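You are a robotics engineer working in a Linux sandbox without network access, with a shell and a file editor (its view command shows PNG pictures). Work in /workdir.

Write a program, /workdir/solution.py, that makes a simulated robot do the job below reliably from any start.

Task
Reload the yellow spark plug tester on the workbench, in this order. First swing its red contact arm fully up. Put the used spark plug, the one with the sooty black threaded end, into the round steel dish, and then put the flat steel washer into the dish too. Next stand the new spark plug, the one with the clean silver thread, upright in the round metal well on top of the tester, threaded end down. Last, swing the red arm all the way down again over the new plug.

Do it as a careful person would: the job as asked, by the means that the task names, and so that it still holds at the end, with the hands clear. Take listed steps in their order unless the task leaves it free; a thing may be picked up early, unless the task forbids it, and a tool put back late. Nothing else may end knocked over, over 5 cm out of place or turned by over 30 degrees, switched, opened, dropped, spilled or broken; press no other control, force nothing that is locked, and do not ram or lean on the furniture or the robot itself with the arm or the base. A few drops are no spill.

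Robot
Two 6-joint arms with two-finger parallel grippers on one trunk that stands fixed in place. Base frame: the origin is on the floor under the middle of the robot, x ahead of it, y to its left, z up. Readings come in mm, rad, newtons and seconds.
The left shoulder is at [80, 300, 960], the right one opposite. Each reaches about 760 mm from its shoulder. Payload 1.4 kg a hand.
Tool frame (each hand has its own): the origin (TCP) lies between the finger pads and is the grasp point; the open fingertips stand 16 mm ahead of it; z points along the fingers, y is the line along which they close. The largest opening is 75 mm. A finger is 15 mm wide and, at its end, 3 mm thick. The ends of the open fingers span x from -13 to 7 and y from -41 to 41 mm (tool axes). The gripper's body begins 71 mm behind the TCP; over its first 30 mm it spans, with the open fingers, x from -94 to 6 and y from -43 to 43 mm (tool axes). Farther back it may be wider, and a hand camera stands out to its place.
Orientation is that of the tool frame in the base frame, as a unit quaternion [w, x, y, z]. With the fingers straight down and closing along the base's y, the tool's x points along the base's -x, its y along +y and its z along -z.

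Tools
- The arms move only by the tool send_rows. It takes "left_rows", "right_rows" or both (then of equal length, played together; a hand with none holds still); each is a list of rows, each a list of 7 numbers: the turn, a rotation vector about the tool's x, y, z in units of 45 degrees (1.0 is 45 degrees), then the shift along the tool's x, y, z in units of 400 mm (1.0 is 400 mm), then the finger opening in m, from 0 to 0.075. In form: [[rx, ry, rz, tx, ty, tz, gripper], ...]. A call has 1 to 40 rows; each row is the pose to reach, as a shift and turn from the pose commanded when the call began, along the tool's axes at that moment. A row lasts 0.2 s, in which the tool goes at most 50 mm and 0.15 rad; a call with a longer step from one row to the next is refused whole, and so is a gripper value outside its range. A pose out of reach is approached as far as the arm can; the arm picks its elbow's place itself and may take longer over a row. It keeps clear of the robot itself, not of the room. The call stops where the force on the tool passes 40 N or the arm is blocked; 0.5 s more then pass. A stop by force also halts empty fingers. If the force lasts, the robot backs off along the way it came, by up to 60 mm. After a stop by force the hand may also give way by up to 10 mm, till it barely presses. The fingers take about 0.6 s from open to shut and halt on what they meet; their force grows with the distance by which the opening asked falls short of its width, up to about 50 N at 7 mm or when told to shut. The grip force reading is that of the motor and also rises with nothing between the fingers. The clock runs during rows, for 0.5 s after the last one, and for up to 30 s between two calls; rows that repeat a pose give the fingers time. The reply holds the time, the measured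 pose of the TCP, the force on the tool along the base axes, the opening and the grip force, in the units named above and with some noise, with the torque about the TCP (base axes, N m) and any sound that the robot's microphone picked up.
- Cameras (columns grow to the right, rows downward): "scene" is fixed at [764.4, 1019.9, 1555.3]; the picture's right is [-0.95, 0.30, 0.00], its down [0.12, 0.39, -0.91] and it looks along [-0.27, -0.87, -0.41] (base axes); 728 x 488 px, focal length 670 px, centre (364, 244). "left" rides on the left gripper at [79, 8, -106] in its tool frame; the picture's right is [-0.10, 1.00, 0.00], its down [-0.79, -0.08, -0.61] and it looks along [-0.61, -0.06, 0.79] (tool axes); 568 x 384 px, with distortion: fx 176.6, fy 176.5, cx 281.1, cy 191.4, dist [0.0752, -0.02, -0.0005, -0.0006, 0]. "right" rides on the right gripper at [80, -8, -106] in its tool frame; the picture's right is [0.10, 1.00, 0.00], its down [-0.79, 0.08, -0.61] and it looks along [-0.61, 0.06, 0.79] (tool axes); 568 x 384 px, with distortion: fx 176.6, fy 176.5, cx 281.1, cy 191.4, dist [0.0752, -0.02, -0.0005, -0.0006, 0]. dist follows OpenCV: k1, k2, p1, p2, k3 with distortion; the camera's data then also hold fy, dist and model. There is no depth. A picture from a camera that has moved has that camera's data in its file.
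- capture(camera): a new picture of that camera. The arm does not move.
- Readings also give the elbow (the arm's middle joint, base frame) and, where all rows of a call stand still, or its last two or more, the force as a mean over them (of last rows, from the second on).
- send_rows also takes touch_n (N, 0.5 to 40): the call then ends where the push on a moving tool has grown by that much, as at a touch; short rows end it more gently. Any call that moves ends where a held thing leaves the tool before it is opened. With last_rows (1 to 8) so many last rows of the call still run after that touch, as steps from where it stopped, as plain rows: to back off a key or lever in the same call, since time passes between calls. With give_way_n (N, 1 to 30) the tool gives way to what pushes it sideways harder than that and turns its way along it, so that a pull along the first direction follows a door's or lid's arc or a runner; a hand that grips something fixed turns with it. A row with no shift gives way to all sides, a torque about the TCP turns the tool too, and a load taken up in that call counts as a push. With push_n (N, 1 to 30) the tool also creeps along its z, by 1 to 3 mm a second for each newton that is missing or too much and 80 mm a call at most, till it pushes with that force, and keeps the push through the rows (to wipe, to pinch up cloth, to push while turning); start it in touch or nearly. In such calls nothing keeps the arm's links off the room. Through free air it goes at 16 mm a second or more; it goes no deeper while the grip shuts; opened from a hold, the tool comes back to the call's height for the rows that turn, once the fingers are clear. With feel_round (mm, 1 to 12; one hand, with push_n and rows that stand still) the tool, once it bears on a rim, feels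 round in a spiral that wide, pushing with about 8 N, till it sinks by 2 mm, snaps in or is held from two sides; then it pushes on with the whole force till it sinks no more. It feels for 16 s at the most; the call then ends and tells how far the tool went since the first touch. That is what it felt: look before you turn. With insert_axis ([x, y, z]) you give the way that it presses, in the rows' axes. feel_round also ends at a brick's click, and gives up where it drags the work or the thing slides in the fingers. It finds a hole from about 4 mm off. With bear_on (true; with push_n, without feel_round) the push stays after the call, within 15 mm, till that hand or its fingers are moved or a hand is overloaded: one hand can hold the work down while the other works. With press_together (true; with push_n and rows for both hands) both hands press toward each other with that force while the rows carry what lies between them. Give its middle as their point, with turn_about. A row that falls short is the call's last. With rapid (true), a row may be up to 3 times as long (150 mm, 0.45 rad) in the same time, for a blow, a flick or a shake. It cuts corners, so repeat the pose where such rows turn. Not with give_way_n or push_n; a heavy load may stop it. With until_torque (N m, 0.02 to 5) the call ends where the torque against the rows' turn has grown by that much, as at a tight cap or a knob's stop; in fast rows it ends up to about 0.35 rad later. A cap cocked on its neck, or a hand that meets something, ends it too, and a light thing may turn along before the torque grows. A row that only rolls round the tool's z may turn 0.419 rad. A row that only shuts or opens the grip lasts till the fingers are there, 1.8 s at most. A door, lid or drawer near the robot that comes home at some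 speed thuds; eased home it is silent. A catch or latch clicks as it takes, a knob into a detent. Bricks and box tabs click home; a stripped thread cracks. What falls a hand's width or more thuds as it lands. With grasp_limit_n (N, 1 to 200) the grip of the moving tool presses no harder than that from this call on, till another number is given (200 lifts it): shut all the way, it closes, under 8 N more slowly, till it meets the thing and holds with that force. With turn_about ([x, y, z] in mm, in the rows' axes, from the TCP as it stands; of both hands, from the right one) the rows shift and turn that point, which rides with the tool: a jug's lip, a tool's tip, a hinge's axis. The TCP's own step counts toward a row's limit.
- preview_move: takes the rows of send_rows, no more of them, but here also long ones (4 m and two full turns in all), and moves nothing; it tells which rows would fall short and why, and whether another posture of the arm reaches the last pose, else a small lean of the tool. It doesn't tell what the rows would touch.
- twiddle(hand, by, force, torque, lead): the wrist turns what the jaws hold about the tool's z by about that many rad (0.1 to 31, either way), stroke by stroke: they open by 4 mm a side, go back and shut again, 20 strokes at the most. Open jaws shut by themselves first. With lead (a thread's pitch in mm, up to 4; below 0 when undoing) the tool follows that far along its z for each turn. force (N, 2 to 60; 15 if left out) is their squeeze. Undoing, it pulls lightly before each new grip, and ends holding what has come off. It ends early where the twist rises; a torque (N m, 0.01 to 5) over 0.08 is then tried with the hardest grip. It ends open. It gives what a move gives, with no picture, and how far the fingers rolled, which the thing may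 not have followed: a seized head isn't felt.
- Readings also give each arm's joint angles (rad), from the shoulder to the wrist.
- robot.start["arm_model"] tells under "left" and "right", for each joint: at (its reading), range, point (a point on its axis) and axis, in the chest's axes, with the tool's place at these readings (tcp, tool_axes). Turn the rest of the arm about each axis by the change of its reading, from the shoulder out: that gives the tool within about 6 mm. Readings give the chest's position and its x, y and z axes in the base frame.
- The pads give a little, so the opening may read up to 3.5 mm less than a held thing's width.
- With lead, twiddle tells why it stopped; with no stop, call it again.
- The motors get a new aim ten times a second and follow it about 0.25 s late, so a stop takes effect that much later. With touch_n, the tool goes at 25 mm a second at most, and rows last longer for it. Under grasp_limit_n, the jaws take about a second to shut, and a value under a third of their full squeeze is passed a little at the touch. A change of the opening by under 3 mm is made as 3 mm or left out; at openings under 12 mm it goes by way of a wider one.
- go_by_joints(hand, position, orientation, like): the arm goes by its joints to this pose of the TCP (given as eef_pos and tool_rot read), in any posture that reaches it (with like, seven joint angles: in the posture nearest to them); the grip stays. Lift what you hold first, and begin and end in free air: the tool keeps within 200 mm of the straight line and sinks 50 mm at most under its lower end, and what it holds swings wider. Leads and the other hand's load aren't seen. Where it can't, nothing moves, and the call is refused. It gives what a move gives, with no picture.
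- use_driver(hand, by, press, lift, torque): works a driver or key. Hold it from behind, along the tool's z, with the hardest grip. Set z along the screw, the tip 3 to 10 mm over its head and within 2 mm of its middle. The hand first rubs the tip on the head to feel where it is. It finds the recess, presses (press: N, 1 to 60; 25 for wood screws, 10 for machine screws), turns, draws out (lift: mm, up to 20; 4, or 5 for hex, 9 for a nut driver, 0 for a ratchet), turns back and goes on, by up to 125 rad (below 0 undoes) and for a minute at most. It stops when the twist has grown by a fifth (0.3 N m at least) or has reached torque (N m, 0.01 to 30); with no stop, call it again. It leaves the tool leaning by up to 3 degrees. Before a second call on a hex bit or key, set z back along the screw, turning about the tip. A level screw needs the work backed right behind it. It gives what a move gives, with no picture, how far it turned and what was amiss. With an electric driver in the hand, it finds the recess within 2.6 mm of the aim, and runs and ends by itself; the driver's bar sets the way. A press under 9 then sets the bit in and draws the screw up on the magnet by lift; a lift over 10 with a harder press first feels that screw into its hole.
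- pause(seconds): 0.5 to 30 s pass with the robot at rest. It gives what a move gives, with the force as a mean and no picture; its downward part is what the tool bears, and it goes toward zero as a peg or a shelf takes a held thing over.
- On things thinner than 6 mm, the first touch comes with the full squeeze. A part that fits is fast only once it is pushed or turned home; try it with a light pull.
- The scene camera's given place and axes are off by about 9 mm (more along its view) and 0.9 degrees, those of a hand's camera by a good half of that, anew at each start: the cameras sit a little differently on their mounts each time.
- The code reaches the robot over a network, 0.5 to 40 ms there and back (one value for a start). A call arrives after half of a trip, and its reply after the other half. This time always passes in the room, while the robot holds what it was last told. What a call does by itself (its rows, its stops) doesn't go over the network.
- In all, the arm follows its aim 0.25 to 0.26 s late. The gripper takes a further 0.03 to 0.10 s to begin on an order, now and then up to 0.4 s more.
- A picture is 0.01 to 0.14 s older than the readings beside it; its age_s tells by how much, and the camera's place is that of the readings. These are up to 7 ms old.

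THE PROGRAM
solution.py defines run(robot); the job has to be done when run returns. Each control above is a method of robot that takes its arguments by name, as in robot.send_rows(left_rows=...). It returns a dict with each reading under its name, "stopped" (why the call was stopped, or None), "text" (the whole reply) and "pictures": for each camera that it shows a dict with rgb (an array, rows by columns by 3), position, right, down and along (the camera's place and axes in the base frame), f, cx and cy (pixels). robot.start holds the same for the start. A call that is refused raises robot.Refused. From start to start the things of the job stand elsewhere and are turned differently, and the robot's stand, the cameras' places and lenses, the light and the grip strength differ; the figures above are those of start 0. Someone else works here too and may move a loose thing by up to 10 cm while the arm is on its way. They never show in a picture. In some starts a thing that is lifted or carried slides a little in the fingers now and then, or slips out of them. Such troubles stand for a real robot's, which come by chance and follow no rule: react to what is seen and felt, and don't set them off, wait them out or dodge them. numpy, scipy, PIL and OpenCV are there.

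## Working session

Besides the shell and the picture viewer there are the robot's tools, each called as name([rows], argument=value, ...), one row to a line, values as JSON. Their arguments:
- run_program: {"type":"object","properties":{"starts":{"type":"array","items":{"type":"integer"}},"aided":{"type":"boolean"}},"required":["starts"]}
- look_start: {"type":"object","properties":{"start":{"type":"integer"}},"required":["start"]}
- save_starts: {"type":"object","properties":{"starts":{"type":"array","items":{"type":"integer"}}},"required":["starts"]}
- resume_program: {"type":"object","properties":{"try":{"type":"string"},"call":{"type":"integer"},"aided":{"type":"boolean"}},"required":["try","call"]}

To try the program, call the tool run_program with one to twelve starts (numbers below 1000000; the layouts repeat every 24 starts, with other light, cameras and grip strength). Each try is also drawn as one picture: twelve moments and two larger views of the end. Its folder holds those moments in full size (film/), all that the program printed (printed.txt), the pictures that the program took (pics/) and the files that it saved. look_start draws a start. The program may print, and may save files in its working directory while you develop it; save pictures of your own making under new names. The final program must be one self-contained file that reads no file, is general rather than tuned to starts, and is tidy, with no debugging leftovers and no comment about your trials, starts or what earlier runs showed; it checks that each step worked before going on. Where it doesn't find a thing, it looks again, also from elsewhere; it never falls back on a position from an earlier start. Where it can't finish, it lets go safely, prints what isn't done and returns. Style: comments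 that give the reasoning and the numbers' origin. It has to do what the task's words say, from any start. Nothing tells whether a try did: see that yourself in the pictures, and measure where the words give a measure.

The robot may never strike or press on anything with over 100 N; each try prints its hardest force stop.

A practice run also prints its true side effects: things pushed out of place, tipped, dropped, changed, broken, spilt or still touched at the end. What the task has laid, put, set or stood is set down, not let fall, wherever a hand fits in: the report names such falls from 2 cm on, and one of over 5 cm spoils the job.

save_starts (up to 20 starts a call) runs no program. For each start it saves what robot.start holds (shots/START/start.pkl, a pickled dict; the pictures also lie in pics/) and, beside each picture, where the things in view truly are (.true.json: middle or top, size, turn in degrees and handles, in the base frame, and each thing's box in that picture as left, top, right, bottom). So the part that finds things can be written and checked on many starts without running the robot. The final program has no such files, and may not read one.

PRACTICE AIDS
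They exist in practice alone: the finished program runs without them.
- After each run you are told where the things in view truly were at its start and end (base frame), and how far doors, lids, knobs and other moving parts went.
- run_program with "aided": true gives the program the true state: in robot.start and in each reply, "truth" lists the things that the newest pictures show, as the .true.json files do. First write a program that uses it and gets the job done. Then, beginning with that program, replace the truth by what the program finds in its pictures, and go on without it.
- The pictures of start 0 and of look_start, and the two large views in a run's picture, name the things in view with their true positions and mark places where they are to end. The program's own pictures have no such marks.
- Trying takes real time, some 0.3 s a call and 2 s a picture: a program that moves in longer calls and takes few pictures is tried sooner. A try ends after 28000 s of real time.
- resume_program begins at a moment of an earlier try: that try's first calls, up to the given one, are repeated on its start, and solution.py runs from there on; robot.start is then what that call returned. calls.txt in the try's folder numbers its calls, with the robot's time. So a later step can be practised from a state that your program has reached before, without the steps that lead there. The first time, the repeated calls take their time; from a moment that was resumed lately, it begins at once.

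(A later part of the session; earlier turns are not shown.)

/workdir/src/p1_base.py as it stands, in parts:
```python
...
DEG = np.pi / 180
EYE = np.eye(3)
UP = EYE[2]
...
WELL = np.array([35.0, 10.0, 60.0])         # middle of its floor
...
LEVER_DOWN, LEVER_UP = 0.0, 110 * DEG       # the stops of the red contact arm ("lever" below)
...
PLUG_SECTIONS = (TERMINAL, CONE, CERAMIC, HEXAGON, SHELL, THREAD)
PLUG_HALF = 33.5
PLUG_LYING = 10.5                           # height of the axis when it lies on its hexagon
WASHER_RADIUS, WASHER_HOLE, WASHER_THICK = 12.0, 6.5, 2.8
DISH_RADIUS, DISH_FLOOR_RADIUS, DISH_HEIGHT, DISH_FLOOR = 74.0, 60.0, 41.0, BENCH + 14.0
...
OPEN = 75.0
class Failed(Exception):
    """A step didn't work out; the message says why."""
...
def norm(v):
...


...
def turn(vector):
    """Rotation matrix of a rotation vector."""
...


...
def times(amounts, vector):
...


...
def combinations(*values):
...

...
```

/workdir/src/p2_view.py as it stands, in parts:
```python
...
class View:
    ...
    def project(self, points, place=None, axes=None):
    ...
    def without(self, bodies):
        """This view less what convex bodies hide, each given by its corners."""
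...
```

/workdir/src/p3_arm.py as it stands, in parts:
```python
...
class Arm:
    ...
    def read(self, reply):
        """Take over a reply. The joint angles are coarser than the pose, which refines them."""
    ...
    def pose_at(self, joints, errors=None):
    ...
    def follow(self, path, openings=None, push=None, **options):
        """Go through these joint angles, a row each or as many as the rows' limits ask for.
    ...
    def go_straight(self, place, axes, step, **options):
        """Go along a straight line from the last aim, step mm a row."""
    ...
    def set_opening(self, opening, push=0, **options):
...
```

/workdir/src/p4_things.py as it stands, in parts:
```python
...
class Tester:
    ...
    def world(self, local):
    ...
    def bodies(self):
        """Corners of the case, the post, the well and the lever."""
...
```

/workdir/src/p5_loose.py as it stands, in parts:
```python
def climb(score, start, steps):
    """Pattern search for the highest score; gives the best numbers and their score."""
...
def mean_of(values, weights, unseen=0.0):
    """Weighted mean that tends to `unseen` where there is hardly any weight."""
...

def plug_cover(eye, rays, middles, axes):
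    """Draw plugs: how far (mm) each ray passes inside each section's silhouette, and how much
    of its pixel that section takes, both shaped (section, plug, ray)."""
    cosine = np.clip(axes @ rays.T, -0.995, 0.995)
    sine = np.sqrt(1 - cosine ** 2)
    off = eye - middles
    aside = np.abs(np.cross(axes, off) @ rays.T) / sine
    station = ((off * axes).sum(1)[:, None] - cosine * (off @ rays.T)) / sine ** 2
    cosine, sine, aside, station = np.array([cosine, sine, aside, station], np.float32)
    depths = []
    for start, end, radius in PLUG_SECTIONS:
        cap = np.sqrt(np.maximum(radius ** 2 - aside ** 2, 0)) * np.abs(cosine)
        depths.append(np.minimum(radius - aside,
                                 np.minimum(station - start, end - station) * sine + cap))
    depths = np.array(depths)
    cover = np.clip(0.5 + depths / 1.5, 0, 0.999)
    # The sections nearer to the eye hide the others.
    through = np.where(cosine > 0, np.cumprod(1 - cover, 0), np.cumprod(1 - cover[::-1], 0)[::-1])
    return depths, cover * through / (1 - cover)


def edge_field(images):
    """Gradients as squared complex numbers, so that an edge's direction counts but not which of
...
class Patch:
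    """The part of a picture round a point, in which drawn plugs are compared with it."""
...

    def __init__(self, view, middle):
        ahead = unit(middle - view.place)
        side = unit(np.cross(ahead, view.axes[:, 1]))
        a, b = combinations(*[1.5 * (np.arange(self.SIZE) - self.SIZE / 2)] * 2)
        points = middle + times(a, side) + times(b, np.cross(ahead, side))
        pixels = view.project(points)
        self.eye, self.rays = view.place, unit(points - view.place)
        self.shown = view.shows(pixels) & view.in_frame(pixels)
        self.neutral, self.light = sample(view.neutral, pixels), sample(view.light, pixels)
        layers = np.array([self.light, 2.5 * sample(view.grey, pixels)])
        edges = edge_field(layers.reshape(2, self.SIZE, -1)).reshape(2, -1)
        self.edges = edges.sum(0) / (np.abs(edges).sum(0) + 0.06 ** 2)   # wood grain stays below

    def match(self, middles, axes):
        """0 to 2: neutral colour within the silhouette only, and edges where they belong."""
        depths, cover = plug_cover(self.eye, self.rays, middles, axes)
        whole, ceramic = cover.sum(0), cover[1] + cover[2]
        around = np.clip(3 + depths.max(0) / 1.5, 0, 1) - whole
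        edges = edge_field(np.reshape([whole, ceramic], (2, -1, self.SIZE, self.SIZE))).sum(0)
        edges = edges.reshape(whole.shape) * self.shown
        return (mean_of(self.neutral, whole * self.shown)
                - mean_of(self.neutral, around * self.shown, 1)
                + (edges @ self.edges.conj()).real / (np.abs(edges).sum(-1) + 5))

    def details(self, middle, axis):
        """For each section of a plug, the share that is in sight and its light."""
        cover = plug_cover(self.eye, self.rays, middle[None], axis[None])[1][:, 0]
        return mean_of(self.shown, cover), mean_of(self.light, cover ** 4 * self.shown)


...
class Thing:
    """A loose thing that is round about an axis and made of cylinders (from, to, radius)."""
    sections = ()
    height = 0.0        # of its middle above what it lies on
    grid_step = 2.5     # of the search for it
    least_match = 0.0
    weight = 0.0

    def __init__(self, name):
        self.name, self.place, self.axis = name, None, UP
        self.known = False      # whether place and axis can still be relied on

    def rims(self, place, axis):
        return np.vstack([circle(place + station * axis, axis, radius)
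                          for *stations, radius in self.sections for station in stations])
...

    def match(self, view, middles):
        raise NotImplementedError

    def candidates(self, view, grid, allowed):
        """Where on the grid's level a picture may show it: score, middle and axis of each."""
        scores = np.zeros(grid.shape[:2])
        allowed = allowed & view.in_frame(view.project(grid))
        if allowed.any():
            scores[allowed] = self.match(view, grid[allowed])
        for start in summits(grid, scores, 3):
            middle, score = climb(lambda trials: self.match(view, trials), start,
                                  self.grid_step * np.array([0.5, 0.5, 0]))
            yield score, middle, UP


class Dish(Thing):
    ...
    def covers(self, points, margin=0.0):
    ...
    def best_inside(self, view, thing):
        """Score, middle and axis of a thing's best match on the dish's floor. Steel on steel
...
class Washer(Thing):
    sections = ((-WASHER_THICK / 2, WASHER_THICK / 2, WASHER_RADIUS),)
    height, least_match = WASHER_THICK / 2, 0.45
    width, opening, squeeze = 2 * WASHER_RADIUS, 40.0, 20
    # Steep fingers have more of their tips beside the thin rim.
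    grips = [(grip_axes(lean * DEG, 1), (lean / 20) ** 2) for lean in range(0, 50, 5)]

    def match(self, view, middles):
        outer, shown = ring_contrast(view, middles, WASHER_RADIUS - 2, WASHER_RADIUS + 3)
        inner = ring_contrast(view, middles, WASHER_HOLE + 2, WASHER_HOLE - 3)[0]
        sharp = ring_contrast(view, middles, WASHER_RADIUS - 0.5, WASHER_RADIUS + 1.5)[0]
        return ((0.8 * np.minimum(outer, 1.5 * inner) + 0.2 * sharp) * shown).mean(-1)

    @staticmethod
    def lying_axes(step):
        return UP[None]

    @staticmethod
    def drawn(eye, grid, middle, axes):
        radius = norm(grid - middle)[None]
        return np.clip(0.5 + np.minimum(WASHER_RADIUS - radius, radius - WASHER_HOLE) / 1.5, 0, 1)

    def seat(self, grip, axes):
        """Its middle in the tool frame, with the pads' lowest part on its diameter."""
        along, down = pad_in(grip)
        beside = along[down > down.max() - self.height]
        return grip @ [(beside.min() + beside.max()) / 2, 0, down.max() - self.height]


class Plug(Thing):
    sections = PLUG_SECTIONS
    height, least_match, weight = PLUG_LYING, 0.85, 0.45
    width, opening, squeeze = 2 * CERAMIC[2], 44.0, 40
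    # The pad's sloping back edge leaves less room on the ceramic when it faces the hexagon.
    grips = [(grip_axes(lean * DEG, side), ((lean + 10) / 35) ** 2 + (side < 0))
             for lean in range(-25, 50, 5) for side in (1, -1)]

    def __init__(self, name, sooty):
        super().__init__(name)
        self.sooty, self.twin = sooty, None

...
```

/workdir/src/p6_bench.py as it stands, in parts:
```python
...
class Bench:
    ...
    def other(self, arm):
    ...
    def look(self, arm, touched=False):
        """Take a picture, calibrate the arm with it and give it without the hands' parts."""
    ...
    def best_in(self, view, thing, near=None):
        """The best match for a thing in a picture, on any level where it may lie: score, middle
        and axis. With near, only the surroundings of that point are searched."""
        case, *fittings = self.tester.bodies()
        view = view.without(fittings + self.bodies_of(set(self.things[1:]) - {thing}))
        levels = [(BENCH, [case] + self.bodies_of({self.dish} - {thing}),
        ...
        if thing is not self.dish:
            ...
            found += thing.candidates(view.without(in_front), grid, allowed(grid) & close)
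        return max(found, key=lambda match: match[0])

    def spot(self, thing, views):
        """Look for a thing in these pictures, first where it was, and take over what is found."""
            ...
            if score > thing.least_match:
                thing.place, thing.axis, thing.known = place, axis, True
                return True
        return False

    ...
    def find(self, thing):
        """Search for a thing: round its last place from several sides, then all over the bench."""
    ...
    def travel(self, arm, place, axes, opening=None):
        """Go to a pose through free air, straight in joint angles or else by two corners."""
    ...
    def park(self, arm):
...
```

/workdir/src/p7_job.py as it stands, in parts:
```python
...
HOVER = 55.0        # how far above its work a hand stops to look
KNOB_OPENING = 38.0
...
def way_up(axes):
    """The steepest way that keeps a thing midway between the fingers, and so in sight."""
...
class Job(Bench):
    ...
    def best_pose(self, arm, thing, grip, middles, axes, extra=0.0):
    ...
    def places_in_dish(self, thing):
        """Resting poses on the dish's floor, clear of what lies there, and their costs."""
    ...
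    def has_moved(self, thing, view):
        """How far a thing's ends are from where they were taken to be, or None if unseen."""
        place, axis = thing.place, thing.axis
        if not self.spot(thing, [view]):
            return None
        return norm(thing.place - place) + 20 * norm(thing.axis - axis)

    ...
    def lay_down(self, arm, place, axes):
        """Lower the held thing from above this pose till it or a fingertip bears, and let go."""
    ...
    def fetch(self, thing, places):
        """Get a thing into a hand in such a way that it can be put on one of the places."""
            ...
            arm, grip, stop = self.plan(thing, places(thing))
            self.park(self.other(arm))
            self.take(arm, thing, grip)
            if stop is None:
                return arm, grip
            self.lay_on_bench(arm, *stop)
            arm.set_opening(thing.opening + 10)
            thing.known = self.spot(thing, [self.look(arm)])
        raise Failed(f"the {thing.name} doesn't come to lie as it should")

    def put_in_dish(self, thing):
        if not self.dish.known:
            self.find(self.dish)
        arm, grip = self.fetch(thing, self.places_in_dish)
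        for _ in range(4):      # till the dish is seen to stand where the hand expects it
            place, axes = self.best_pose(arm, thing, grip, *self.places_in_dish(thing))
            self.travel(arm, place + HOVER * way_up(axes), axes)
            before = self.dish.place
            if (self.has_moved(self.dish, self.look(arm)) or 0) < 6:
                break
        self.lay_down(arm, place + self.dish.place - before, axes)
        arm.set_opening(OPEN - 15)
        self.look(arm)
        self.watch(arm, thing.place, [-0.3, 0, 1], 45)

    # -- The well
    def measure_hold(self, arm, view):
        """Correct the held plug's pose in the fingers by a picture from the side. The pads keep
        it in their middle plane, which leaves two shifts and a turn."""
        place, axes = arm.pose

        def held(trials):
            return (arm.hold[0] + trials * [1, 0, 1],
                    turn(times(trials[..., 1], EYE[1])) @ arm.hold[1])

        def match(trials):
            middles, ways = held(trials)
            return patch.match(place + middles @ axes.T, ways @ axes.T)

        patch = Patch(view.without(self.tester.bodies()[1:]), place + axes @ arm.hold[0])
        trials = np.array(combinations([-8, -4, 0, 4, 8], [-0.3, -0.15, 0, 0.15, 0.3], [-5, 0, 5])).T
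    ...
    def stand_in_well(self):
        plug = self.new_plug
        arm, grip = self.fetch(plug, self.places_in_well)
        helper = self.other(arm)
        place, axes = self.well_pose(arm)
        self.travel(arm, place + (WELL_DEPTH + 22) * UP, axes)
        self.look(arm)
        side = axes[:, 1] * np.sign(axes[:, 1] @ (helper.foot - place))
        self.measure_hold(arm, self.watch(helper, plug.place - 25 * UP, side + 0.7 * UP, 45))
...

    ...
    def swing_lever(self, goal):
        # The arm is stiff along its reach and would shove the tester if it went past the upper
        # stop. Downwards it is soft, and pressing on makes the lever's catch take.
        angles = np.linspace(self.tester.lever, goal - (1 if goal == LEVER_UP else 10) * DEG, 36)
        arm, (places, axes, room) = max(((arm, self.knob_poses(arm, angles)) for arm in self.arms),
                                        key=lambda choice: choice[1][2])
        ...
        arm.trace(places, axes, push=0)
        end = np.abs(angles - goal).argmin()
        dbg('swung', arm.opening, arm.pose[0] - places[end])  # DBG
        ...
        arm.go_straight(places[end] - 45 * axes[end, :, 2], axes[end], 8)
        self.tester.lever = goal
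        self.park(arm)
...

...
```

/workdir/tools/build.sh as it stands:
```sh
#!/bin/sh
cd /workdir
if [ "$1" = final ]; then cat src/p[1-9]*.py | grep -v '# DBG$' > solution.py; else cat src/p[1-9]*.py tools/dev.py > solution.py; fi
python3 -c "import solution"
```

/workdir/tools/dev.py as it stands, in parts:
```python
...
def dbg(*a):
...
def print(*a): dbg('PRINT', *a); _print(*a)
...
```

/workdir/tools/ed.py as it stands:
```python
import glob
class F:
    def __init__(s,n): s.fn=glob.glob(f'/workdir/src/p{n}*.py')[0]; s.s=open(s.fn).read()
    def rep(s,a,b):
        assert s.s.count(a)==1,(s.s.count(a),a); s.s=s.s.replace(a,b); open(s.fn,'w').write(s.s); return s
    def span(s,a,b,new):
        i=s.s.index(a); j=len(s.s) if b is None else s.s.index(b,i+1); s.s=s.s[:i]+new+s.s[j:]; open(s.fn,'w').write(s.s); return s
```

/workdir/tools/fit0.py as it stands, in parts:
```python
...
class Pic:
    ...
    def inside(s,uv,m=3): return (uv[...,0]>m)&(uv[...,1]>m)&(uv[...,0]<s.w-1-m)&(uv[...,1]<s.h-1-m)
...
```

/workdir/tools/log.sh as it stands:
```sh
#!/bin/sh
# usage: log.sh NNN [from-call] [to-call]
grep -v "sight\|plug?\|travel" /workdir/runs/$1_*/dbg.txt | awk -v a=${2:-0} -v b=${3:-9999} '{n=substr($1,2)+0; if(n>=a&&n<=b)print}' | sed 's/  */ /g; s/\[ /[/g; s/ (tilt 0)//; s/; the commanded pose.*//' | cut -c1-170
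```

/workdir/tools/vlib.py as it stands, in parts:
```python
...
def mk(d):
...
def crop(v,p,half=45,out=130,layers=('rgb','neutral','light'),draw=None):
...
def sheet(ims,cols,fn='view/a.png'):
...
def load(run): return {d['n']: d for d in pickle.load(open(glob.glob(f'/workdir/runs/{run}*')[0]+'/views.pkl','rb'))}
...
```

```bash
cd /workdir && cat > /tmp/e.py <<'EOF'
exec(open('/workdir/tools/ed.py').read())
f=F(5)
f.rep('''    least_match = 0.0
''','''    least_match = 0.0   # above the scores of look-alikes, on wood or paint and in the dish
    least_match_in_dish = 0.0
''')
f.rep('''    height, least_match = WASHER_THICK / 2, 0.45
''','''    height, least_match, least_match_in_dish = WASHER_THICK / 2, 0.45, 0.48
''')
f.rep('''    height, least_match, weight = PLUG_LYING, 0.85, 0.45
''','''    height, least_match, least_match_in_dish, weight = PLUG_LYING, 0.85, 0.4, 0.45
''')
f.rep('''    def candidates(self, view, grid, allowed):
        """Where on''','''    def is_still_in(self, view):
        """Whether it matches at least faintly where it was, as it does in the hand's shadow."""
        middle, score = climb(lambda trials: self.match(view, trials), self.place, [2, 2, 0])
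        dbg('  still', score, middle - self.place)  # DBG
        return score > 0.6 * self.least_match and norm(middle - self.place) < 5

    def candidates(self, view, grid, allowed):
        """Where on''')
f.rep('''    def candidates(self, view, grid, allowed):
        def pose(''','''    def match(self, view, middles):
        return Patch(view, self.place).match(middles, np.broadcast_to(self.axis, middles.shape))

    def candidates(self, view, grid, allowed):
        def pose(''')
f=F(6)
f.rep('''        return max(found, key=lambda match: match[0])

    def spot(''','''        dish = self.dish
        if thing is not dish and dish.known and (near is None or dish.covers(near)):
            score, *pose = dish.best_inside(view.without([case]), thing)
            dbg('  in dish?', thing.name, score)  # DBG
            found.append((score * thing.least_match / thing.least_match_in_dish, *pose))
        return max(found, key=lambda match: match[0])

    def spot(''')
f.rep('''        if thing is not dish and dish.known and (near is None or dish.covers(near)):
''','''        if (thing is not dish and dish.known and norm(view.place - dish.place) < 280
                and (near is None or dish.covers(near))):
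''')
f.rep('''                thing.place, thing.axis, thing.known = place, axis, True
''','''                for inside in filter(self.is_in_dish, self.things[1:] * (thing is self.dish)):
                    inside.place = inside.place + place - thing.place
                thing.place, thing.axis, thing.known = place, axis, True
''')
f.rep('''    def spot(self''','''    def is_in_dish(self, thing):
        return (thing.known and self.dish.place is not None and self.dish.covers(thing.place, -15)
                and DISH_FLOOR < thing.place[2] < self.dish.place[2])

    def spot(self''')
f=F(7)
f.rep('''        if not self.spot(thing, [view]):
            return None
''','''        if not self.spot(thing, [view]) and not thing.is_still_in(view):
            return None
''')
f.span('''    @staticmethod
    def touch_down(''','''    @staticmethod
    def check_hold''','''    @staticmethod
    def press_down(arm, height, pushes):
        """Let the hand bear on what is expected at this height. The force readings are too
        coarse to tell that it does; instead, a growing push no longer lowers the soft arm.
        Gives how much too high the hand stays, and the push."""
        for push in pushes:
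            before = arm.pose[0][2] - height
            arm.follow(arm.aim, push=push)
            above = arm.pose[0][2] - height
            dbg('  down', push, before, above, (arm.pose[0] - arm.pose_at(arm.aim)[0])[:2])  # DBG
            if above < -3 or (above < 2 and before - above < 0.7 and push > pushes[0]):
                break
        return above, push

    def touch_down(self, arm, place, axes):
        """Come to a pose in which the hand or its load bears on something below."""
        arm.go_straight(place + 20 * way_up(axes), axes, 8)
        arm.go_straight(place + 9 * way_up(axes), axes, 4)
        arm.go_straight(place, axes, 3, push=0)
        return self.press_down(arm, place[2], (0.7, 1.4, 2.2, 3.0))

''')
f.rep('''                return arm, grip
''','''                return arm
''')
f.rep('''            thing.known = self.spot(thing, [self.look(arm)])
''','''            if not self.spot(thing, [self.look(arm)]):
                self.find(thing)
''')
f.span('''    def put_in_dish(''','''    # -- The well''','''    def put_in_dish(self, thing):
        for sought in (self.dish, thing):
            if not sought.known:
                self.find(sought)
        if self.is_in_dish(thing):
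            return
        arm = self.fetch(thing, self.places_in_dish)
        for _ in range(4):      # till the dish is seen to stand where the hand expects it
            place, axes = self.best_pose(arm, thing, arm.grip, *self.places_in_dish(thing))
            self.travel(arm, place + HOVER * way_up(axes), axes)
            before = self.dish.place
            moved = self.has_moved(self.dish, self.look(arm))
            if moved is None:
                self.dish.known = False
            if not self.dish.known or moved < 8:
                break
        if not self.dish.known or moved >= 8:
            raise Failed("the dish isn't where it was")
        self.lay_down(arm, place + self.dish.place - before, axes)
        arm.set_opening(OPEN - 15)
        # It was let go on the floor of the dish. Unless it is seen there, that counts only if
        # the dish hasn't moved meanwhile.
        view = self.look(arm)
        moved = self.has_moved(self.dish, view)
        self.dish.known = moved is not None
        thing.known = self.dish.known and (self.spot(thing, [view]) or moved < 10)
        if not self.is_in_dish(thing):
            raise Failed(f"the {thing.name} isn't seen in the dish")

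''')
f.rep('arm, grip = self.fetch(plug','arm = self.fetch(plug')
f.span('''        # The arm is stiff along its reach''','''        arm, (places''','''        # The swing eases in and out. It ends a degree short, since the arm is stiff along its
        # reach and would shove the light tester if it went past the upper stop.
        tester = self.tester
        shares = (1 - np.cos(np.linspace(0, np.pi, 38))) / 2
        angles = tester.lever + shares * (goal - DEG - tester.lever)
''')
f.rep('''        helper = self.other(arm)
        self.park(helper)
        self.travel(arm, places[0] - 45 * axes[0, :, 2], axes[0], KNOB_OPENING)
        self.look(arm)
''','''        self.park(self.other(arm))
        self.travel(arm, places[0] - 45 * axes[0, :, 2], axes[0], KNOB_OPENING)
        self.look(arm)
        if self.tester is not tester:
            raise Failed("the tester isn't where it was")
''')
f.span('''        end = np.abs(angles - goal)''','''        self.tester.lever = goal''','''        if goal == LEVER_DOWN:      # against the catch and the pads' friction on the knob
            self.press_down(arm, places[-1, 2] - 2, (1.5, 3, 4.5, 6, 8, 10))
        dbg('swung', arm.opening, arm.pose[0] - places[-1])  # DBG
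        arm.follow([arm.aim] * 4, [0, 0, 0, KNOB_OPENING], push=0)
        arm.go_straight(places[-1] - 45 * axes[-1, :, 2], axes[-1], 8)
''')
EOF
python3 /tmp/e.py && sh tools/build.sh; sed -i 's/"sight\\|plug?\\|travel"/"sight\\|plug?\\|travel\\|in dish?\\|knob [lr]\\|watch \\|find_tester"/' tools/log.sh; cat tools/log.sh | tail -1 | cut -c1-100
```

```text
grep -v "sight\|plug?\|travel\|in dish?\|knob [lr]\|watch \|find_tester" /workdir/runs/$1_*/dbg.txt 
```

run_program(starts=[3], aided=true)

```text
start 3: the program ran to its end; ended at 419 s after 224 calls; force stops 0; side effects: none; picture: runs/015_start3/film.png
truly, at the start (base frame, mm): tester contact arm middle [571.0, -15.0, 1035.0], turned to -4.0 degrees (shut 0.0, open 110.0); sooty spark plug middle [571.0, 40.0, 970.0], turned -180.0 degrees; parts dish middle [630.0, -223.0, 921.0], turned 17.0 degrees; washer middle [479.0, -187.0, 901.0], turned -176.0 degrees; new spark plug middle [596.0, 200.0, 910.0], turned 90.0 degrees; tester well top [571.0, -15.0, 959.0], turned 150.0 degrees; cleaner start key middle [634.0, 395.0, 944.0], slid to -0.0 (shut 0.0, open 2.0); test key middle [598.0, 50.0, 960.0], slid to -0.0 (shut 0.0, open 2.0); spark plug tester middle [580.0, 20.0, 968.0], turned -120.0 degrees; ultrasonic cleaner middle [723.0, 450.0, 975.0], turned -90.0 degrees; right workbench drawer middle [647.0, -29.0, 778.0], slid to 0.0 (shut 0.0, open 415.0); bench grinder wheels middle [760.0, -360.0, 1025.0], turned to 0.0 degrees (shut 0.0, open 180.0); cleaner lid middle [719.0, 450.0, 1054.0], turned to -0.0 degrees (shut 0.0, open 105.0); sanding block middle [540.0, 670.0, 915.0], turned -100.0 degrees
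truly, at the end (base frame, mm): tester contact arm middle [572.0, -15.0, 1036.0], turned to -2.0 degrees (shut 0.0, open 110.0); sooty spark plug middle [615.0, -240.0, 924.0], turned 33.0 degrees; parts dish middle [630.0, -223.0, 921.0], turned 17.0 degrees; washer middle [515.0, -151.0, 901.0], turned -174.0 degrees; new spark plug middle [572.0, -15.0, 994.0], turned 11.0 degrees; tester well top [572.0, -15.0, 959.0], turned 150.0 degrees; cleaner start key middle [634.0, 395.0, 944.0], slid to -0.0 (shut 0.0, open 2.0); bench grinder switch middle [685.0, -360.0, 928.0], turned to -7.0 degrees (shut -7.0, open 7.0); test key middle [598.0, 50.0, 960.0], slid to -0.0 (shut 0.0, open 2.0); cleaner lid middle [719.0, 450.0, 1054.0], turned to -0.0 degrees (shut 0.0, open 105.0); spark plug tester middle [581.0, 20.0, 968.0], turned -120.0 degrees; ultrasonic cleaner middle [723.0, 450.0, 975.0], turned -90.0 degrees; bench grinder wheels middle [760.0, -360.0, 1025.0], turned to 0.0 degrees (shut 0.0, open 180.0)
truly, parts that move: tester contact arm turns from 0 (shut) to 110 (open) degrees: -4 at the start, -4 to 110 on the way, -2 at the end; cleaner start key slides from 0 (shut) to 2 (open) mm: -0 at the start, -0 to -0 on the way, -0 at the end; test key slides from 0 (shut) to 2 (open) mm: -0 at the start, -0 to -0 on the way, -0 at the end; right workbench drawer slides from 0 (shut) to 415 (open) mm: 0 at the start, 0 to 0 on the way, 0 at the end; bench grinder wheels turns from 0 (shut) to 180 (open) degrees: 0 at the start, 0 to 0 on the way, 0 at the end; cleaner lid turns from 0 (shut) to 105 (open) degrees: -0 at the start, -0 to -0 on the way, -0 at the end; bench grinder switch turns from -7 (shut) to 7 (open) degrees: -7 at the start, -7 to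 -7 on the way, -7 at the end
```

```bash
cd /workdir && tools/log.sh 015 20 75 | grep "FAIL\|SOUND\|STOP\|spot dish\|lever"; tools/log.sh 015 76
```

```text
[20] lever [-0.9 -0.6 -1. -1.3 -3.1 -3.1 -3.8 -3.7]
[20] spot dish 0.84 [637.5 -232.4 941. ] off [0.5 -1. 20. ]
[27] SOUND heard: thud
[32] lever seen 111.73 110.00
[46] spot dish 0.60 [637.2 -235.7 941. ] off [0.2 -4.2 20. ]
[55] spot dish 0.55 [637.6 -236.7 941. ] off [0.6 -5.2 20. ]
[69] spot dish 0.62 [638.1 -231.7 941. ] off [1.1 -0.2 20. ]
[76] down 3.00 15.84 15.48 [-5.6 -0.3]
[76] FAILED something is in the way of the washer
[77] pose right cost 0.00 [514.1 -160. 916.7] z [6.4 0. -7.7] lean 0.00 room 0.35
[82] down 0.70 0.85 0.42 [-0.3 -0.9]
[83] down 1.40 0.42 0.23 [-0.6 -0. ]
[85] plan washer first 1.00 last 4.26 direct 8.26 relayed 12.18
[85] take washer right grip 40.00 1.00
[85] pose right cost 0.00 [513.5 -160.1 916.7] z [6.4 0. -7.7] lean 0.00 room 0.35
[87] spot washer 0.97 [518.5 -160.2 901.4] off [1.4 -1. 0.4]
[91] down 0.70 0.44 0.18 [0. 0.5]
[92] down 1.40 0.18 -0.21 [-0.1 0.5]
[93] spot washer 0.00 None off 
[93] spot washer 0.00 None off 
[93] still 0.77 [0.5 0. 0. ]
[94] closing [0.4 0. 0.3] [-0.2 0. -0.2]
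[95] closed 22.90 seat [5.3 0. 15.5] seen [5.9 0.1 15.3] tip 0.27
[97] lifted 22.90 off [2. -0.2 1.3]
[97] pose right cost 0.17 [632.6 -209.9 930.7] z [5.9 2.5 -7.7] lean 0.00 room 0.19
[99] spot dish 0.59 [638.6 -231.9 941. ] off [1.6 -0.5 20. ]
[103] down 0.70 19.78 16.62 [-5.6 1.4]
[104] down 1.40 16.62 16.35 [-5.8 1.3]
[105] down 2.20 16.35 15.71 [-5.7 1.3]
[106] down 3.00 15.71 15.27 [-5.9 1.3]
[106] FAILED something is in the way of the washer
[107] pose right cost 0.00 [514.1 -160. 916.7] z [6.4 0. -7.7] lean 0.00 room 0.35
[112] down 0.70 0.39 0.33 [1.7 0.1]
[113] down 1.40 0.33 0.11 [1.7 0.3]
[115] plan washer first 1.00 last 4.27 direct 8.27 relayed 12.20
[115] take washer right grip 40.00 1.00
[115] pose right cost 0.00 [516. -159.7 916.7] z [6.4 0. -7.7] lean 0.00 room 0.35
[117] spot washer 0.96 [522. -160. 901.4] off [1.9 -1.8 0.4]
[121] down 0.70 0.89 0.63 [-0.1 -0.6]
[122] down 1.40 0.63 0.53 [-0.4 -0.1]
[123] spot washer 0.00 None off 
[123] spot washer 0.00 None off 
[123] still 0.80 [1.2 0.2 0. ]
[124] closing [-0.3 1.1 0.3] [0.1 0.1 0.4]
[125] closed 22.90 seat [5.3 0. 15.5] seen [5.8 -1.6 15.4] tip 0.23
[127] lifted 22.90 off [0.8 -0.5 1.7]
[127] pose right cost 0.18 [633.1 -210.2 930.7] z [5.9 2.5 -7.7] lean 0.00 room 0.19
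[129] spot dish 0.60 [637.4 -232.2 941. ] off [0.4 -0.7 20. ]
[133] down 0.70 19.46 16.19 [-4.6 1.1]
[134] down 1.40 16.19 15.96 [-4.7 0.9]
[135] down 2.20 15.96 15.74 [-4.7 0.8]
[136] down 3.00 15.74 15.24 [-4.6 0.6]
[136] FAILED something is in the way of the washer
[137] pose right cost 0.00 [514.1 -160. 916.7] z [6.4 0. -7.7] lean 0.00 room 0.35
[142] down 0.70 0.68 0.35 [2.9 1. ]
[143] down 1.40 0.35 0.13 [2.9 0.7]
[145] plan new plug first 1.72 last 0.01 direct inf relayed 8.60
[145] stop [540. 200. 910.5] [0. 1. 0.]
[146] take new plug left grip 35.00 1.00
[146] pose left cost 0.07 [609.2 192.8 917.1] z [5.7 -0.2 -8.2] lean 0.00 room 0.19
[148] spot new plug 0.00 None off 
[148] spot new plug 0.79 [666.4 268.6 910.5] off [-0.7 4.2 0.5] (tilt 90)
[148] still 0.05 [-1.8 -7.8 0. ]
[148] FAILED the new plug isn't where it was
[150] spot new plug 0.82 [657.9 269.6 910.5] off [-9.1 5.1 0.5] (tilt 90)
[152] spot new plug 1.04 [665.2 266. 910.5] off [-1.8 1.6 0.5] (tilt 90)
[152] plan new plug first 2.78 last 0.01 direct inf relayed 9.94
[152] stop [520. 260. 910.5] [0. 1. 0.]
[152] take new plug left grip 45.00 1.00
[152] pose left cost 0.31 [674.3 267.3 917.2] z [7.1 -0.6 -7. ] lean -7.50 room 0.17
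[154] spot new plug 0.00 None off 
[154] spot new plug 0.63 [666.5 262.3 910.5] off [-0.5 -2.2 0.5] (tilt 90)
[154] still 0.76 [4.2 -0.8 0. ]
[158] down 0.70 2.28 1.97 [0.8 0.7]
[159] down 1.40 1.97 1.67 [0.6 0.4]
[160] spot new plug 0.00 None off 
[160] spot new plug 0.00 None off 
[160] still 0.59 [5.2 0.2 0. ]
[161] closing [0.4 2.3 1.7] [1. 0.3 -0.1]
[162] closed 11.10 seat [11.2 0. -1.8] seen [12.9 -1.8 -0.7] tip 1.83
[164] lifted 11.10 off [-0.8 1.3 3. ] (tilt 91)
[164] pose left cost 0.09 [519.1 250.8 917.1] z [0.9 -7.1 -7. ] lean 7.50 room 0.22
[165] STOPPED stopped in row 16 (left hand): the held thing left the tool
[165] FAILED the left arm stopped: stopped in row 16 (left hand): the held thing left the tool
[168] spot new plug 1.29 [567.5 269.2 910.5] off [0.5 0.5 0.5] (tilt 90)
[168] plan new plug first 0.44 last 0.01 direct 0.82 relayed 6.82
[168] take new plug left grip -10.00 1.00
[168] pose left cost 0.81 [565.4 261.5 918.8] z [3.4 2.4 -9.1] lean 22.50 room 0.21
[170] spot new plug 1.13 [566.5 270. 910.5] off [-0.5 1.3 0.5] (tilt 90)
[174] down 0.70 1.51 1.24 [-0. -0.1]
[175] down 1.40 1.24 1.04 [0. 0.2]
[176] spot new plug 1.14 [566.5 269.8 910.5] off [-0.5 1.1 0.5] (tilt 90)
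[177] closing [-1.3 0.4 1.6] [-0.2 -0.5 -0.1]
[178] closed 11.50 seat [5.6 0. 10. ] seen [4.5 0.1 11.8] tip 1.66
[180] lifted 11.50 off [-0.8 1.7 2.4] (tilt 90)
[180] pose left cost 0.00 [569.7 -23.7 1000.7] z [9.8 0. -1.7] lean 0.00 room 0.31
[184] hold [-7.9 -14.7 -6.5] 0.47 off [-6.7 0.6 7.9] (tilt 1) tilt 14.47
[184] pose left cost 0.00 [569.7 -23.7 1000.7] z [9.8 0. -1.7] lean 0.00 room 0.31
[185] at 34.00 [-0.2 -1. 36.1]
[187] hold [-1.2 1. 0. ] 0.48 off [-2.5 0.9 0.8] (tilt 1) tilt 0.75
[187] pose left cost 0.00 [569.7 -23.7 1000.7] z [9.8 0. -1.7] lean 0.00 room 0.31
[188] at 22.00 [-0.4 -0.7 24.4]
[190] hold [0. 2.3 0.2] 0.55 off [-2.9 0.1 -1.1] (tilt 1) tilt 2.09
[190] pose left cost 0.00 [569.7 -23.7 1000.7] z [9.8 0. -1.7] lean 0.00 room 0.31
[192] at 12 [-1.2 -0. 12.6] off [-3.1 0.8 -1. ] (tilt 1)
[194] at 0 [-0.8 -0.5 7.7] off [-1.5 0.2 -1.6] (tilt 2)
[196] at 0 [-0.1 0.2 7.3] off [-0.8 0.9 -2. ] (tilt 2)
[198] at 0 [-0.9 0.7 5.4] off [-0.6 1.4 -1.9] (tilt 2)
[211] knob grip 13.70 [-0.4 0.4 -1.7]
[213] down 1.50 25.00 16.71 [1.8 -1.6]
[214] down 3 16.71 8.21 [-0.6 1. ]
[215] down 4.50 8.21 7.69 [-1. 0.2]
[216] down 6 7.69 6.20 [-1.1 0.1]
[217] down 8 6.20 3.83 [-2. 0.4]
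[218] SOUND heard: thud
[218] down 10 3.83 -3.07 [-3. 2.1]
[218] swung 13.70 [-3. 2.1 -5.1]
[223] lever seen -1.32 -2.00
[224] cpu 41.34
```

```bash
cd /workdir && python3 - <<'EOF'
exec(open('/workdir/tools/vlib.py').read())
V=load('015')
for n,d in V.items():
    if n>=180: e=d['truth']['new spark plug']; print(n,d['hand'],e['centre'],e.get('tilt'),end=' | ')
ims=[]
for n in (184,187,190,198,201,203,204,223):
    if n in V: d=V[n]; v=mk(d); ims.append(crop(v,d['mine']['new plug'],45,140,layers=('rgb','neutral')))
sheet(ims,4)
EOF
```

```text
180 left [548.0, 274.0, 936.0] 90 | 182 left [572.0, -16.0, 1040.0] 1 | 184 right [572.0, -16.0, 1040.0] 1 | 186 left [573.0, -17.0, 1030.0] 1 | 187 right [573.0, -17.0, 1030.0] 1 | 189 left [574.0, -16.0, 1019.0] 1 | 190 right [574.0, -16.0, 1019.0] 1 | 192 right [573.0, -16.0, 1007.0] 1 | 194 right [573.0, -16.0, 1003.0] 2 | 196 right [573.0, -16.0, 1003.0] 2 | 198 right [572.0, -16.0, 1001.0] 2 | 201 right [571.0, -15.0, 998.0] 2 | 203 right [571.0, -15.0, 998.0] 2 | 204 left [571.0, -15.0, 998.0] 2 | 207 left [571.0, -15.0, 998.0] 2 | 223 right [572.0, -15.0, 994.0] 2 | 
```

View /workdir/view/a.png

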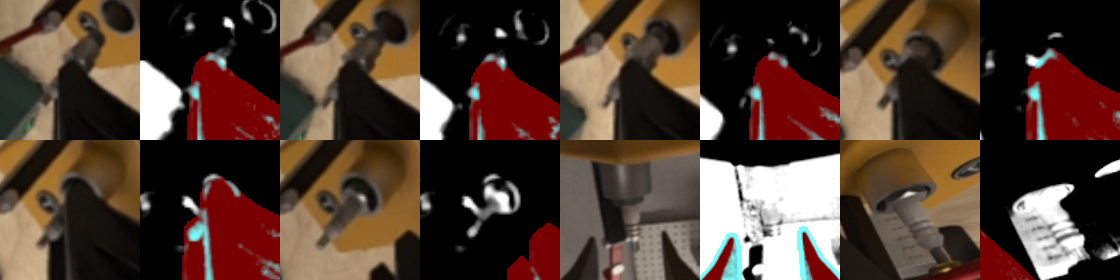

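```bash
cd /workdir && python3 - <<'EOF'
exec(open('/workdir/tools/vlib.py').read())
V=load('015')
ims=[]
for n in (182,189,204,203,207,223):
    d=V[n]; v=mk(d); t=Tester(*d['tester']); v.rgb=v.rgb*1.7
    ims.append(np.ascontiguousarray(crop(v,t.world(WELL+(45 if n<190 else 32)*UP),36,300,layers=('rgb',))[::-1,::-1]))
sheet(ims,3)
print({k:v for k,v in V[223]['truth']['new spark plug'].items() if k!='box'}, V[223]['truth']['tester well'])
EOF
```

```text
{'name': 'new spark plug', 'centre': [572.0, -15.0, 994.0], 'size': [24.0, 21.0, 67.0], 'yaw': 11.0, 'tilt': 2, 'foot_top_z': [960.0, 1027.0]} {'name': 'tester well', 'top': [572.0, -15.0, 959.0], 'size': [26.0, 26.0], 'yaw': 150.0}
```

View /workdir/view/a.png

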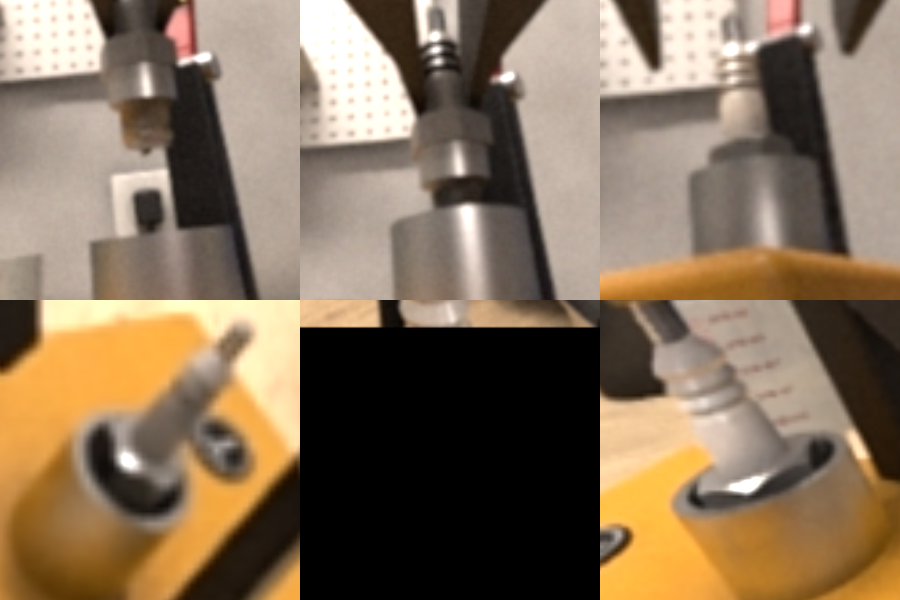

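```bash
cd /workdir && cat > /tmp/e.py <<'EOF'
exec(open('/workdir/tools/ed.py').read())
f=F(5)
f.span('''    def match(self, middles, axes):
        """0 to 2''','''    def details''','''    def match(self, middles, axes, by_colour=True):
        """Up to 1 for edges where they belong, and 1 for neutral colour within the silhouette
        only. The colour tells something only against wood or paint."""
        depths, cover = plug_cover(self.eye, self.rays, middles, axes)
        whole, ceramic = cover.sum(0), cover[1] + cover[2]
        around = np.clip(3 + depths.max(0) / 1.5, 0, 1) - whole
        edges = edge_field(np.reshape([whole, ceramic], (2, -1, self.SIZE, self.SIZE))).sum(0)
        edges = edges.reshape(whole.shape) * self.shown
        return ((edges @ self.edges.conj()).real / (np.abs(edges).sum(-1) + 5)
                + by_colour * (mean_of(self.neutral, whole * self.shown)
                               - mean_of(self.neutral, around * self.shown, 1)))

''')
EOF
python3 /tmp/e.py; cat > tools/hold.py <<'EOF'
exec(open('/workdir/tools/vlib.py').read())
def est(ds,start=(0,0,0)):
    name=[k for k,a in ds[0]['arms'].items() if a[2]][0]; (place,axes),_,_,hold=ds[0]['arms'][name]
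    t=Tester(*ds[0]['tester']); t.lever=ds[0]['lever']
    hold=(hold[0]+np.array(start)*[1,0,1], turn(start[1]*EYE[1])@hold[1])
    def held(tr): return hold[0]+tr*[1,0,1], turn(times(tr[...,1],EYE[1]))@hold[1]
    ps=[Patch(mk(d).without(t.bodies()[2:3]),place+axes@hold[0]) for d in ds]
    def match(tr):
        m,w=held(tr); return np.mean([p.match(place+m@axes.T,w@axes.T,False) for p in ps],0)
    tr=np.array(combinations(np.arange(-10,11,2.5),np.arange(-0.48,0.5,0.08),np.arange(-8,9,2))).T
    sc=match(tr); best,s=climb(match,tr[sc.argmax()],[1.5,0.05,1.5])
    far=norm((tr-best)*[1,30,1])>6
    m,w=held(best); print([d['n'] for d in ds],best*[1,1/DEG,1],f'{s:.2f} rival {sc[far].max():.2f}',[f"{p.match((place+axes@m)[None],(axes@w)[None],False)[0]:.2f}" for p in ps],'off',place+axes@m-ds[0]['mine']['new plug'],'tilt',round(np.arccos(-(axes@w)[2])/DEG),ds[0]['truth']['new spark plug']['tilt'], 'd',[int(norm(d['place']-place)) for d in ds])
if __name__=='__main__':
    V=load(sys.argv[1])
    for g in sys.argv[2:]: est([V[int(n)] for n in g.split(',')])
EOF
python3 tools/hold.py 015 182,184 186,187 189,190 184 187 190 182 186
```

```text
[182, 184] [-1.8  0.   1. ] 0.35 rival 0.30 ['0.35', '0.35'] off [-0.4  0.6  0.6] tilt 1 1 d [132, 269]
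[186, 187] [-0.7  0.7  0.4] 0.43 rival 0.32 ['0.36', '0.49'] off [-2.2  0.9  0.1] tilt 0 1 d [132, 273]
[189, 190] [0.  2.  0.4] 0.40 rival 0.23 ['0.30', '0.50'] off [-2.7  0.1 -1.1] tilt 2 1 d [132, 279]
[184] [-2.3 -7.7 -2.1] 0.39 rival 0.36 ['0.39'] off [-3.3  0.6  1.7] tilt 8 1 d [269]
[187] [-1.2  0.7  0. ] 0.49 rival 0.35 ['0.49'] off [-2.5  0.9  0.7] tilt 0 1 d [273]
[190] [0.  2.  0.4] 0.50 rival 0.27 ['0.50'] off [-2.7  0.1 -1.1] tilt 2 1 d [279]
[182] [-2.5  0.7  4.1] 0.38 rival 0.33 ['0.38'] off [2.8 0.6 0.8] tilt 1 1 d [132]
[186] [-0.8  2.8  0.4] 0.37 rival 0.31 ['0.37'] off [-2.2  0.9  0.2] tilt 3 1 d [132]
```

```bash
cd /workdir && cat > tools/inwell.py <<'EOF'
exec(open('/workdir/tools/vlib.py').read())
neg=[]
for run in sys.argv[1:]:
  V=load(run)
  for n,d in V.items():
    if not d['tester']: continue
    t=Tester(*d['tester']); t.lever=d['lever']; m=t.world(WELL+PLUG_HALF*UP)
    v=mk(d).without(t.bodies()[2:])
    if norm(v.place-m)>330: continue
    p=Patch(v,m)
    if p.details(m,-UP)[0][2]<0.5: continue
    tr=m+np.array(combinations([-2,0,2],[-2,0,2],np.arange(-2,9,2))).T; ax=np.tile(-UP,(len(tr),1))
    e=p.match(tr,ax,False); c=p.match(tr,ax,True); q=d['mine']['new plug']
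    if q is not None and norm(q-m)<9: print(run,n,f'in {e.max():.2f} {c.max():.2f} d{norm(v.place-m):.0f}',tr[e.argmax()]-q)
    elif q is None or norm(q-m)>70: neg.append((round(float(e.max()),2),round(float(c.max()),2),run,n))
print(len(neg),sorted(neg)[-6:])
EOF
python3 tools/inwell.py 015 014 012
```

```text
015 204 in 0.34 0.32 d177 [-0.8 -0.3 -0.5]
015 223 in 0.43 0.77 d176 [ 2.2  1.7 -0.5]
35 [(0.25, 0.33, '015', 99), (0.26, 0.29, '015', 57), (0.28, 0.28, '014', 61), (0.59, 0.37, '015', 22), (0.6, 0.35, '012', 22), (0.62, 0.38, '014', 22)]
```

```bash
cd /workdir && cat > /tmp/e.py <<'EOF'
exec(open('/workdir/tools/ed.py').read())
f=F(5)
f.rep('def plug_cover(eye, rays, middles, axes):','def plug_cover(eye, rays, middles, axes, sections=PLUG_SECTIONS):')
f.rep('for start, end, radius in PLUG_SECTIONS:','for start, end, radius in sections:')
f.rep('''    def __init__(self, view, middle):
''','''    def __init__(self, view, middle, sections=PLUG_SECTIONS):
        self.sections = sections
''')
f.rep('plug_cover(self.eye, self.rays, middles, axes)','plug_cover(self.eye, self.rays, middles, axes, self.sections)')
EOF
python3 /tmp/e.py; sed -i 's/t.bodies()\[2:\]/t.bodies()[3:]/; s/Patch(v,m)/Patch(v,m,PLUG_SECTIONS[:3])/; s/\[0\]\[2\]<0.5/[0][2]<0.85/' tools/inwell.py; python3 tools/inwell.py 015 014 012
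```

```text
015 203 in 0.45 0.55 d298 [-0.8  1.7 -0.5]
015 204 in 0.26 0.18 d177 [ 3.2 -0.3  1.5]
015 223 in 0.35 0.60 d176 [ 0.2 -0.3 -0.5]
36 [(0.27, 0.28, '014', 61), (0.29, 0.32, '015', 57), (0.29, 0.33, '014', 71), (0.67, 0.42, '012', 22), (0.67, 0.5, '015', 22), (0.68, 0.47, '014', 22)]
```

```bash
cd /workdir && python3 - <<'EOF'
exec(open('/workdir/tools/vlib.py').read())
V=load('015'); ims=[]
for n in (22,203,204,223,187):
    d=V[n]; t=Tester(*d['tester']); t.lever=d['lever']; m=t.world(WELL+PLUG_HALF*UP) if n==22 else d['mine']['new plug']
    v=mk(d).without(t.bodies()[3:]); p=Patch(v,m,PLUG_SECTIONS[:3] if n!=187 else PLUG_SECTIONS)
    cov=plug_cover(p.eye,p.rays,m[None],-UP[None],p.sections)[1].sum(0)[0]
    print(n,v.project(m))
    ims.append(np.vstack([cv2.resize((np.clip(a,0,1)*255).astype(np.uint8).reshape(64,64).T[::-1,::-1].copy(),(128,128),interpolation=cv2.INTER_NEAREST) for a in ((p.light+2)/2.6,np.abs(p.edges)*p.shown,cov*0.7+0.3*p.shown)]))
sheet(ims,5)
EOF
```

```text
22 [273.5 120.6]
203 [326.  118.6]
204 [276.1 157.5]
223 [411.7 189.9]
187 [311.5 132.4]
```

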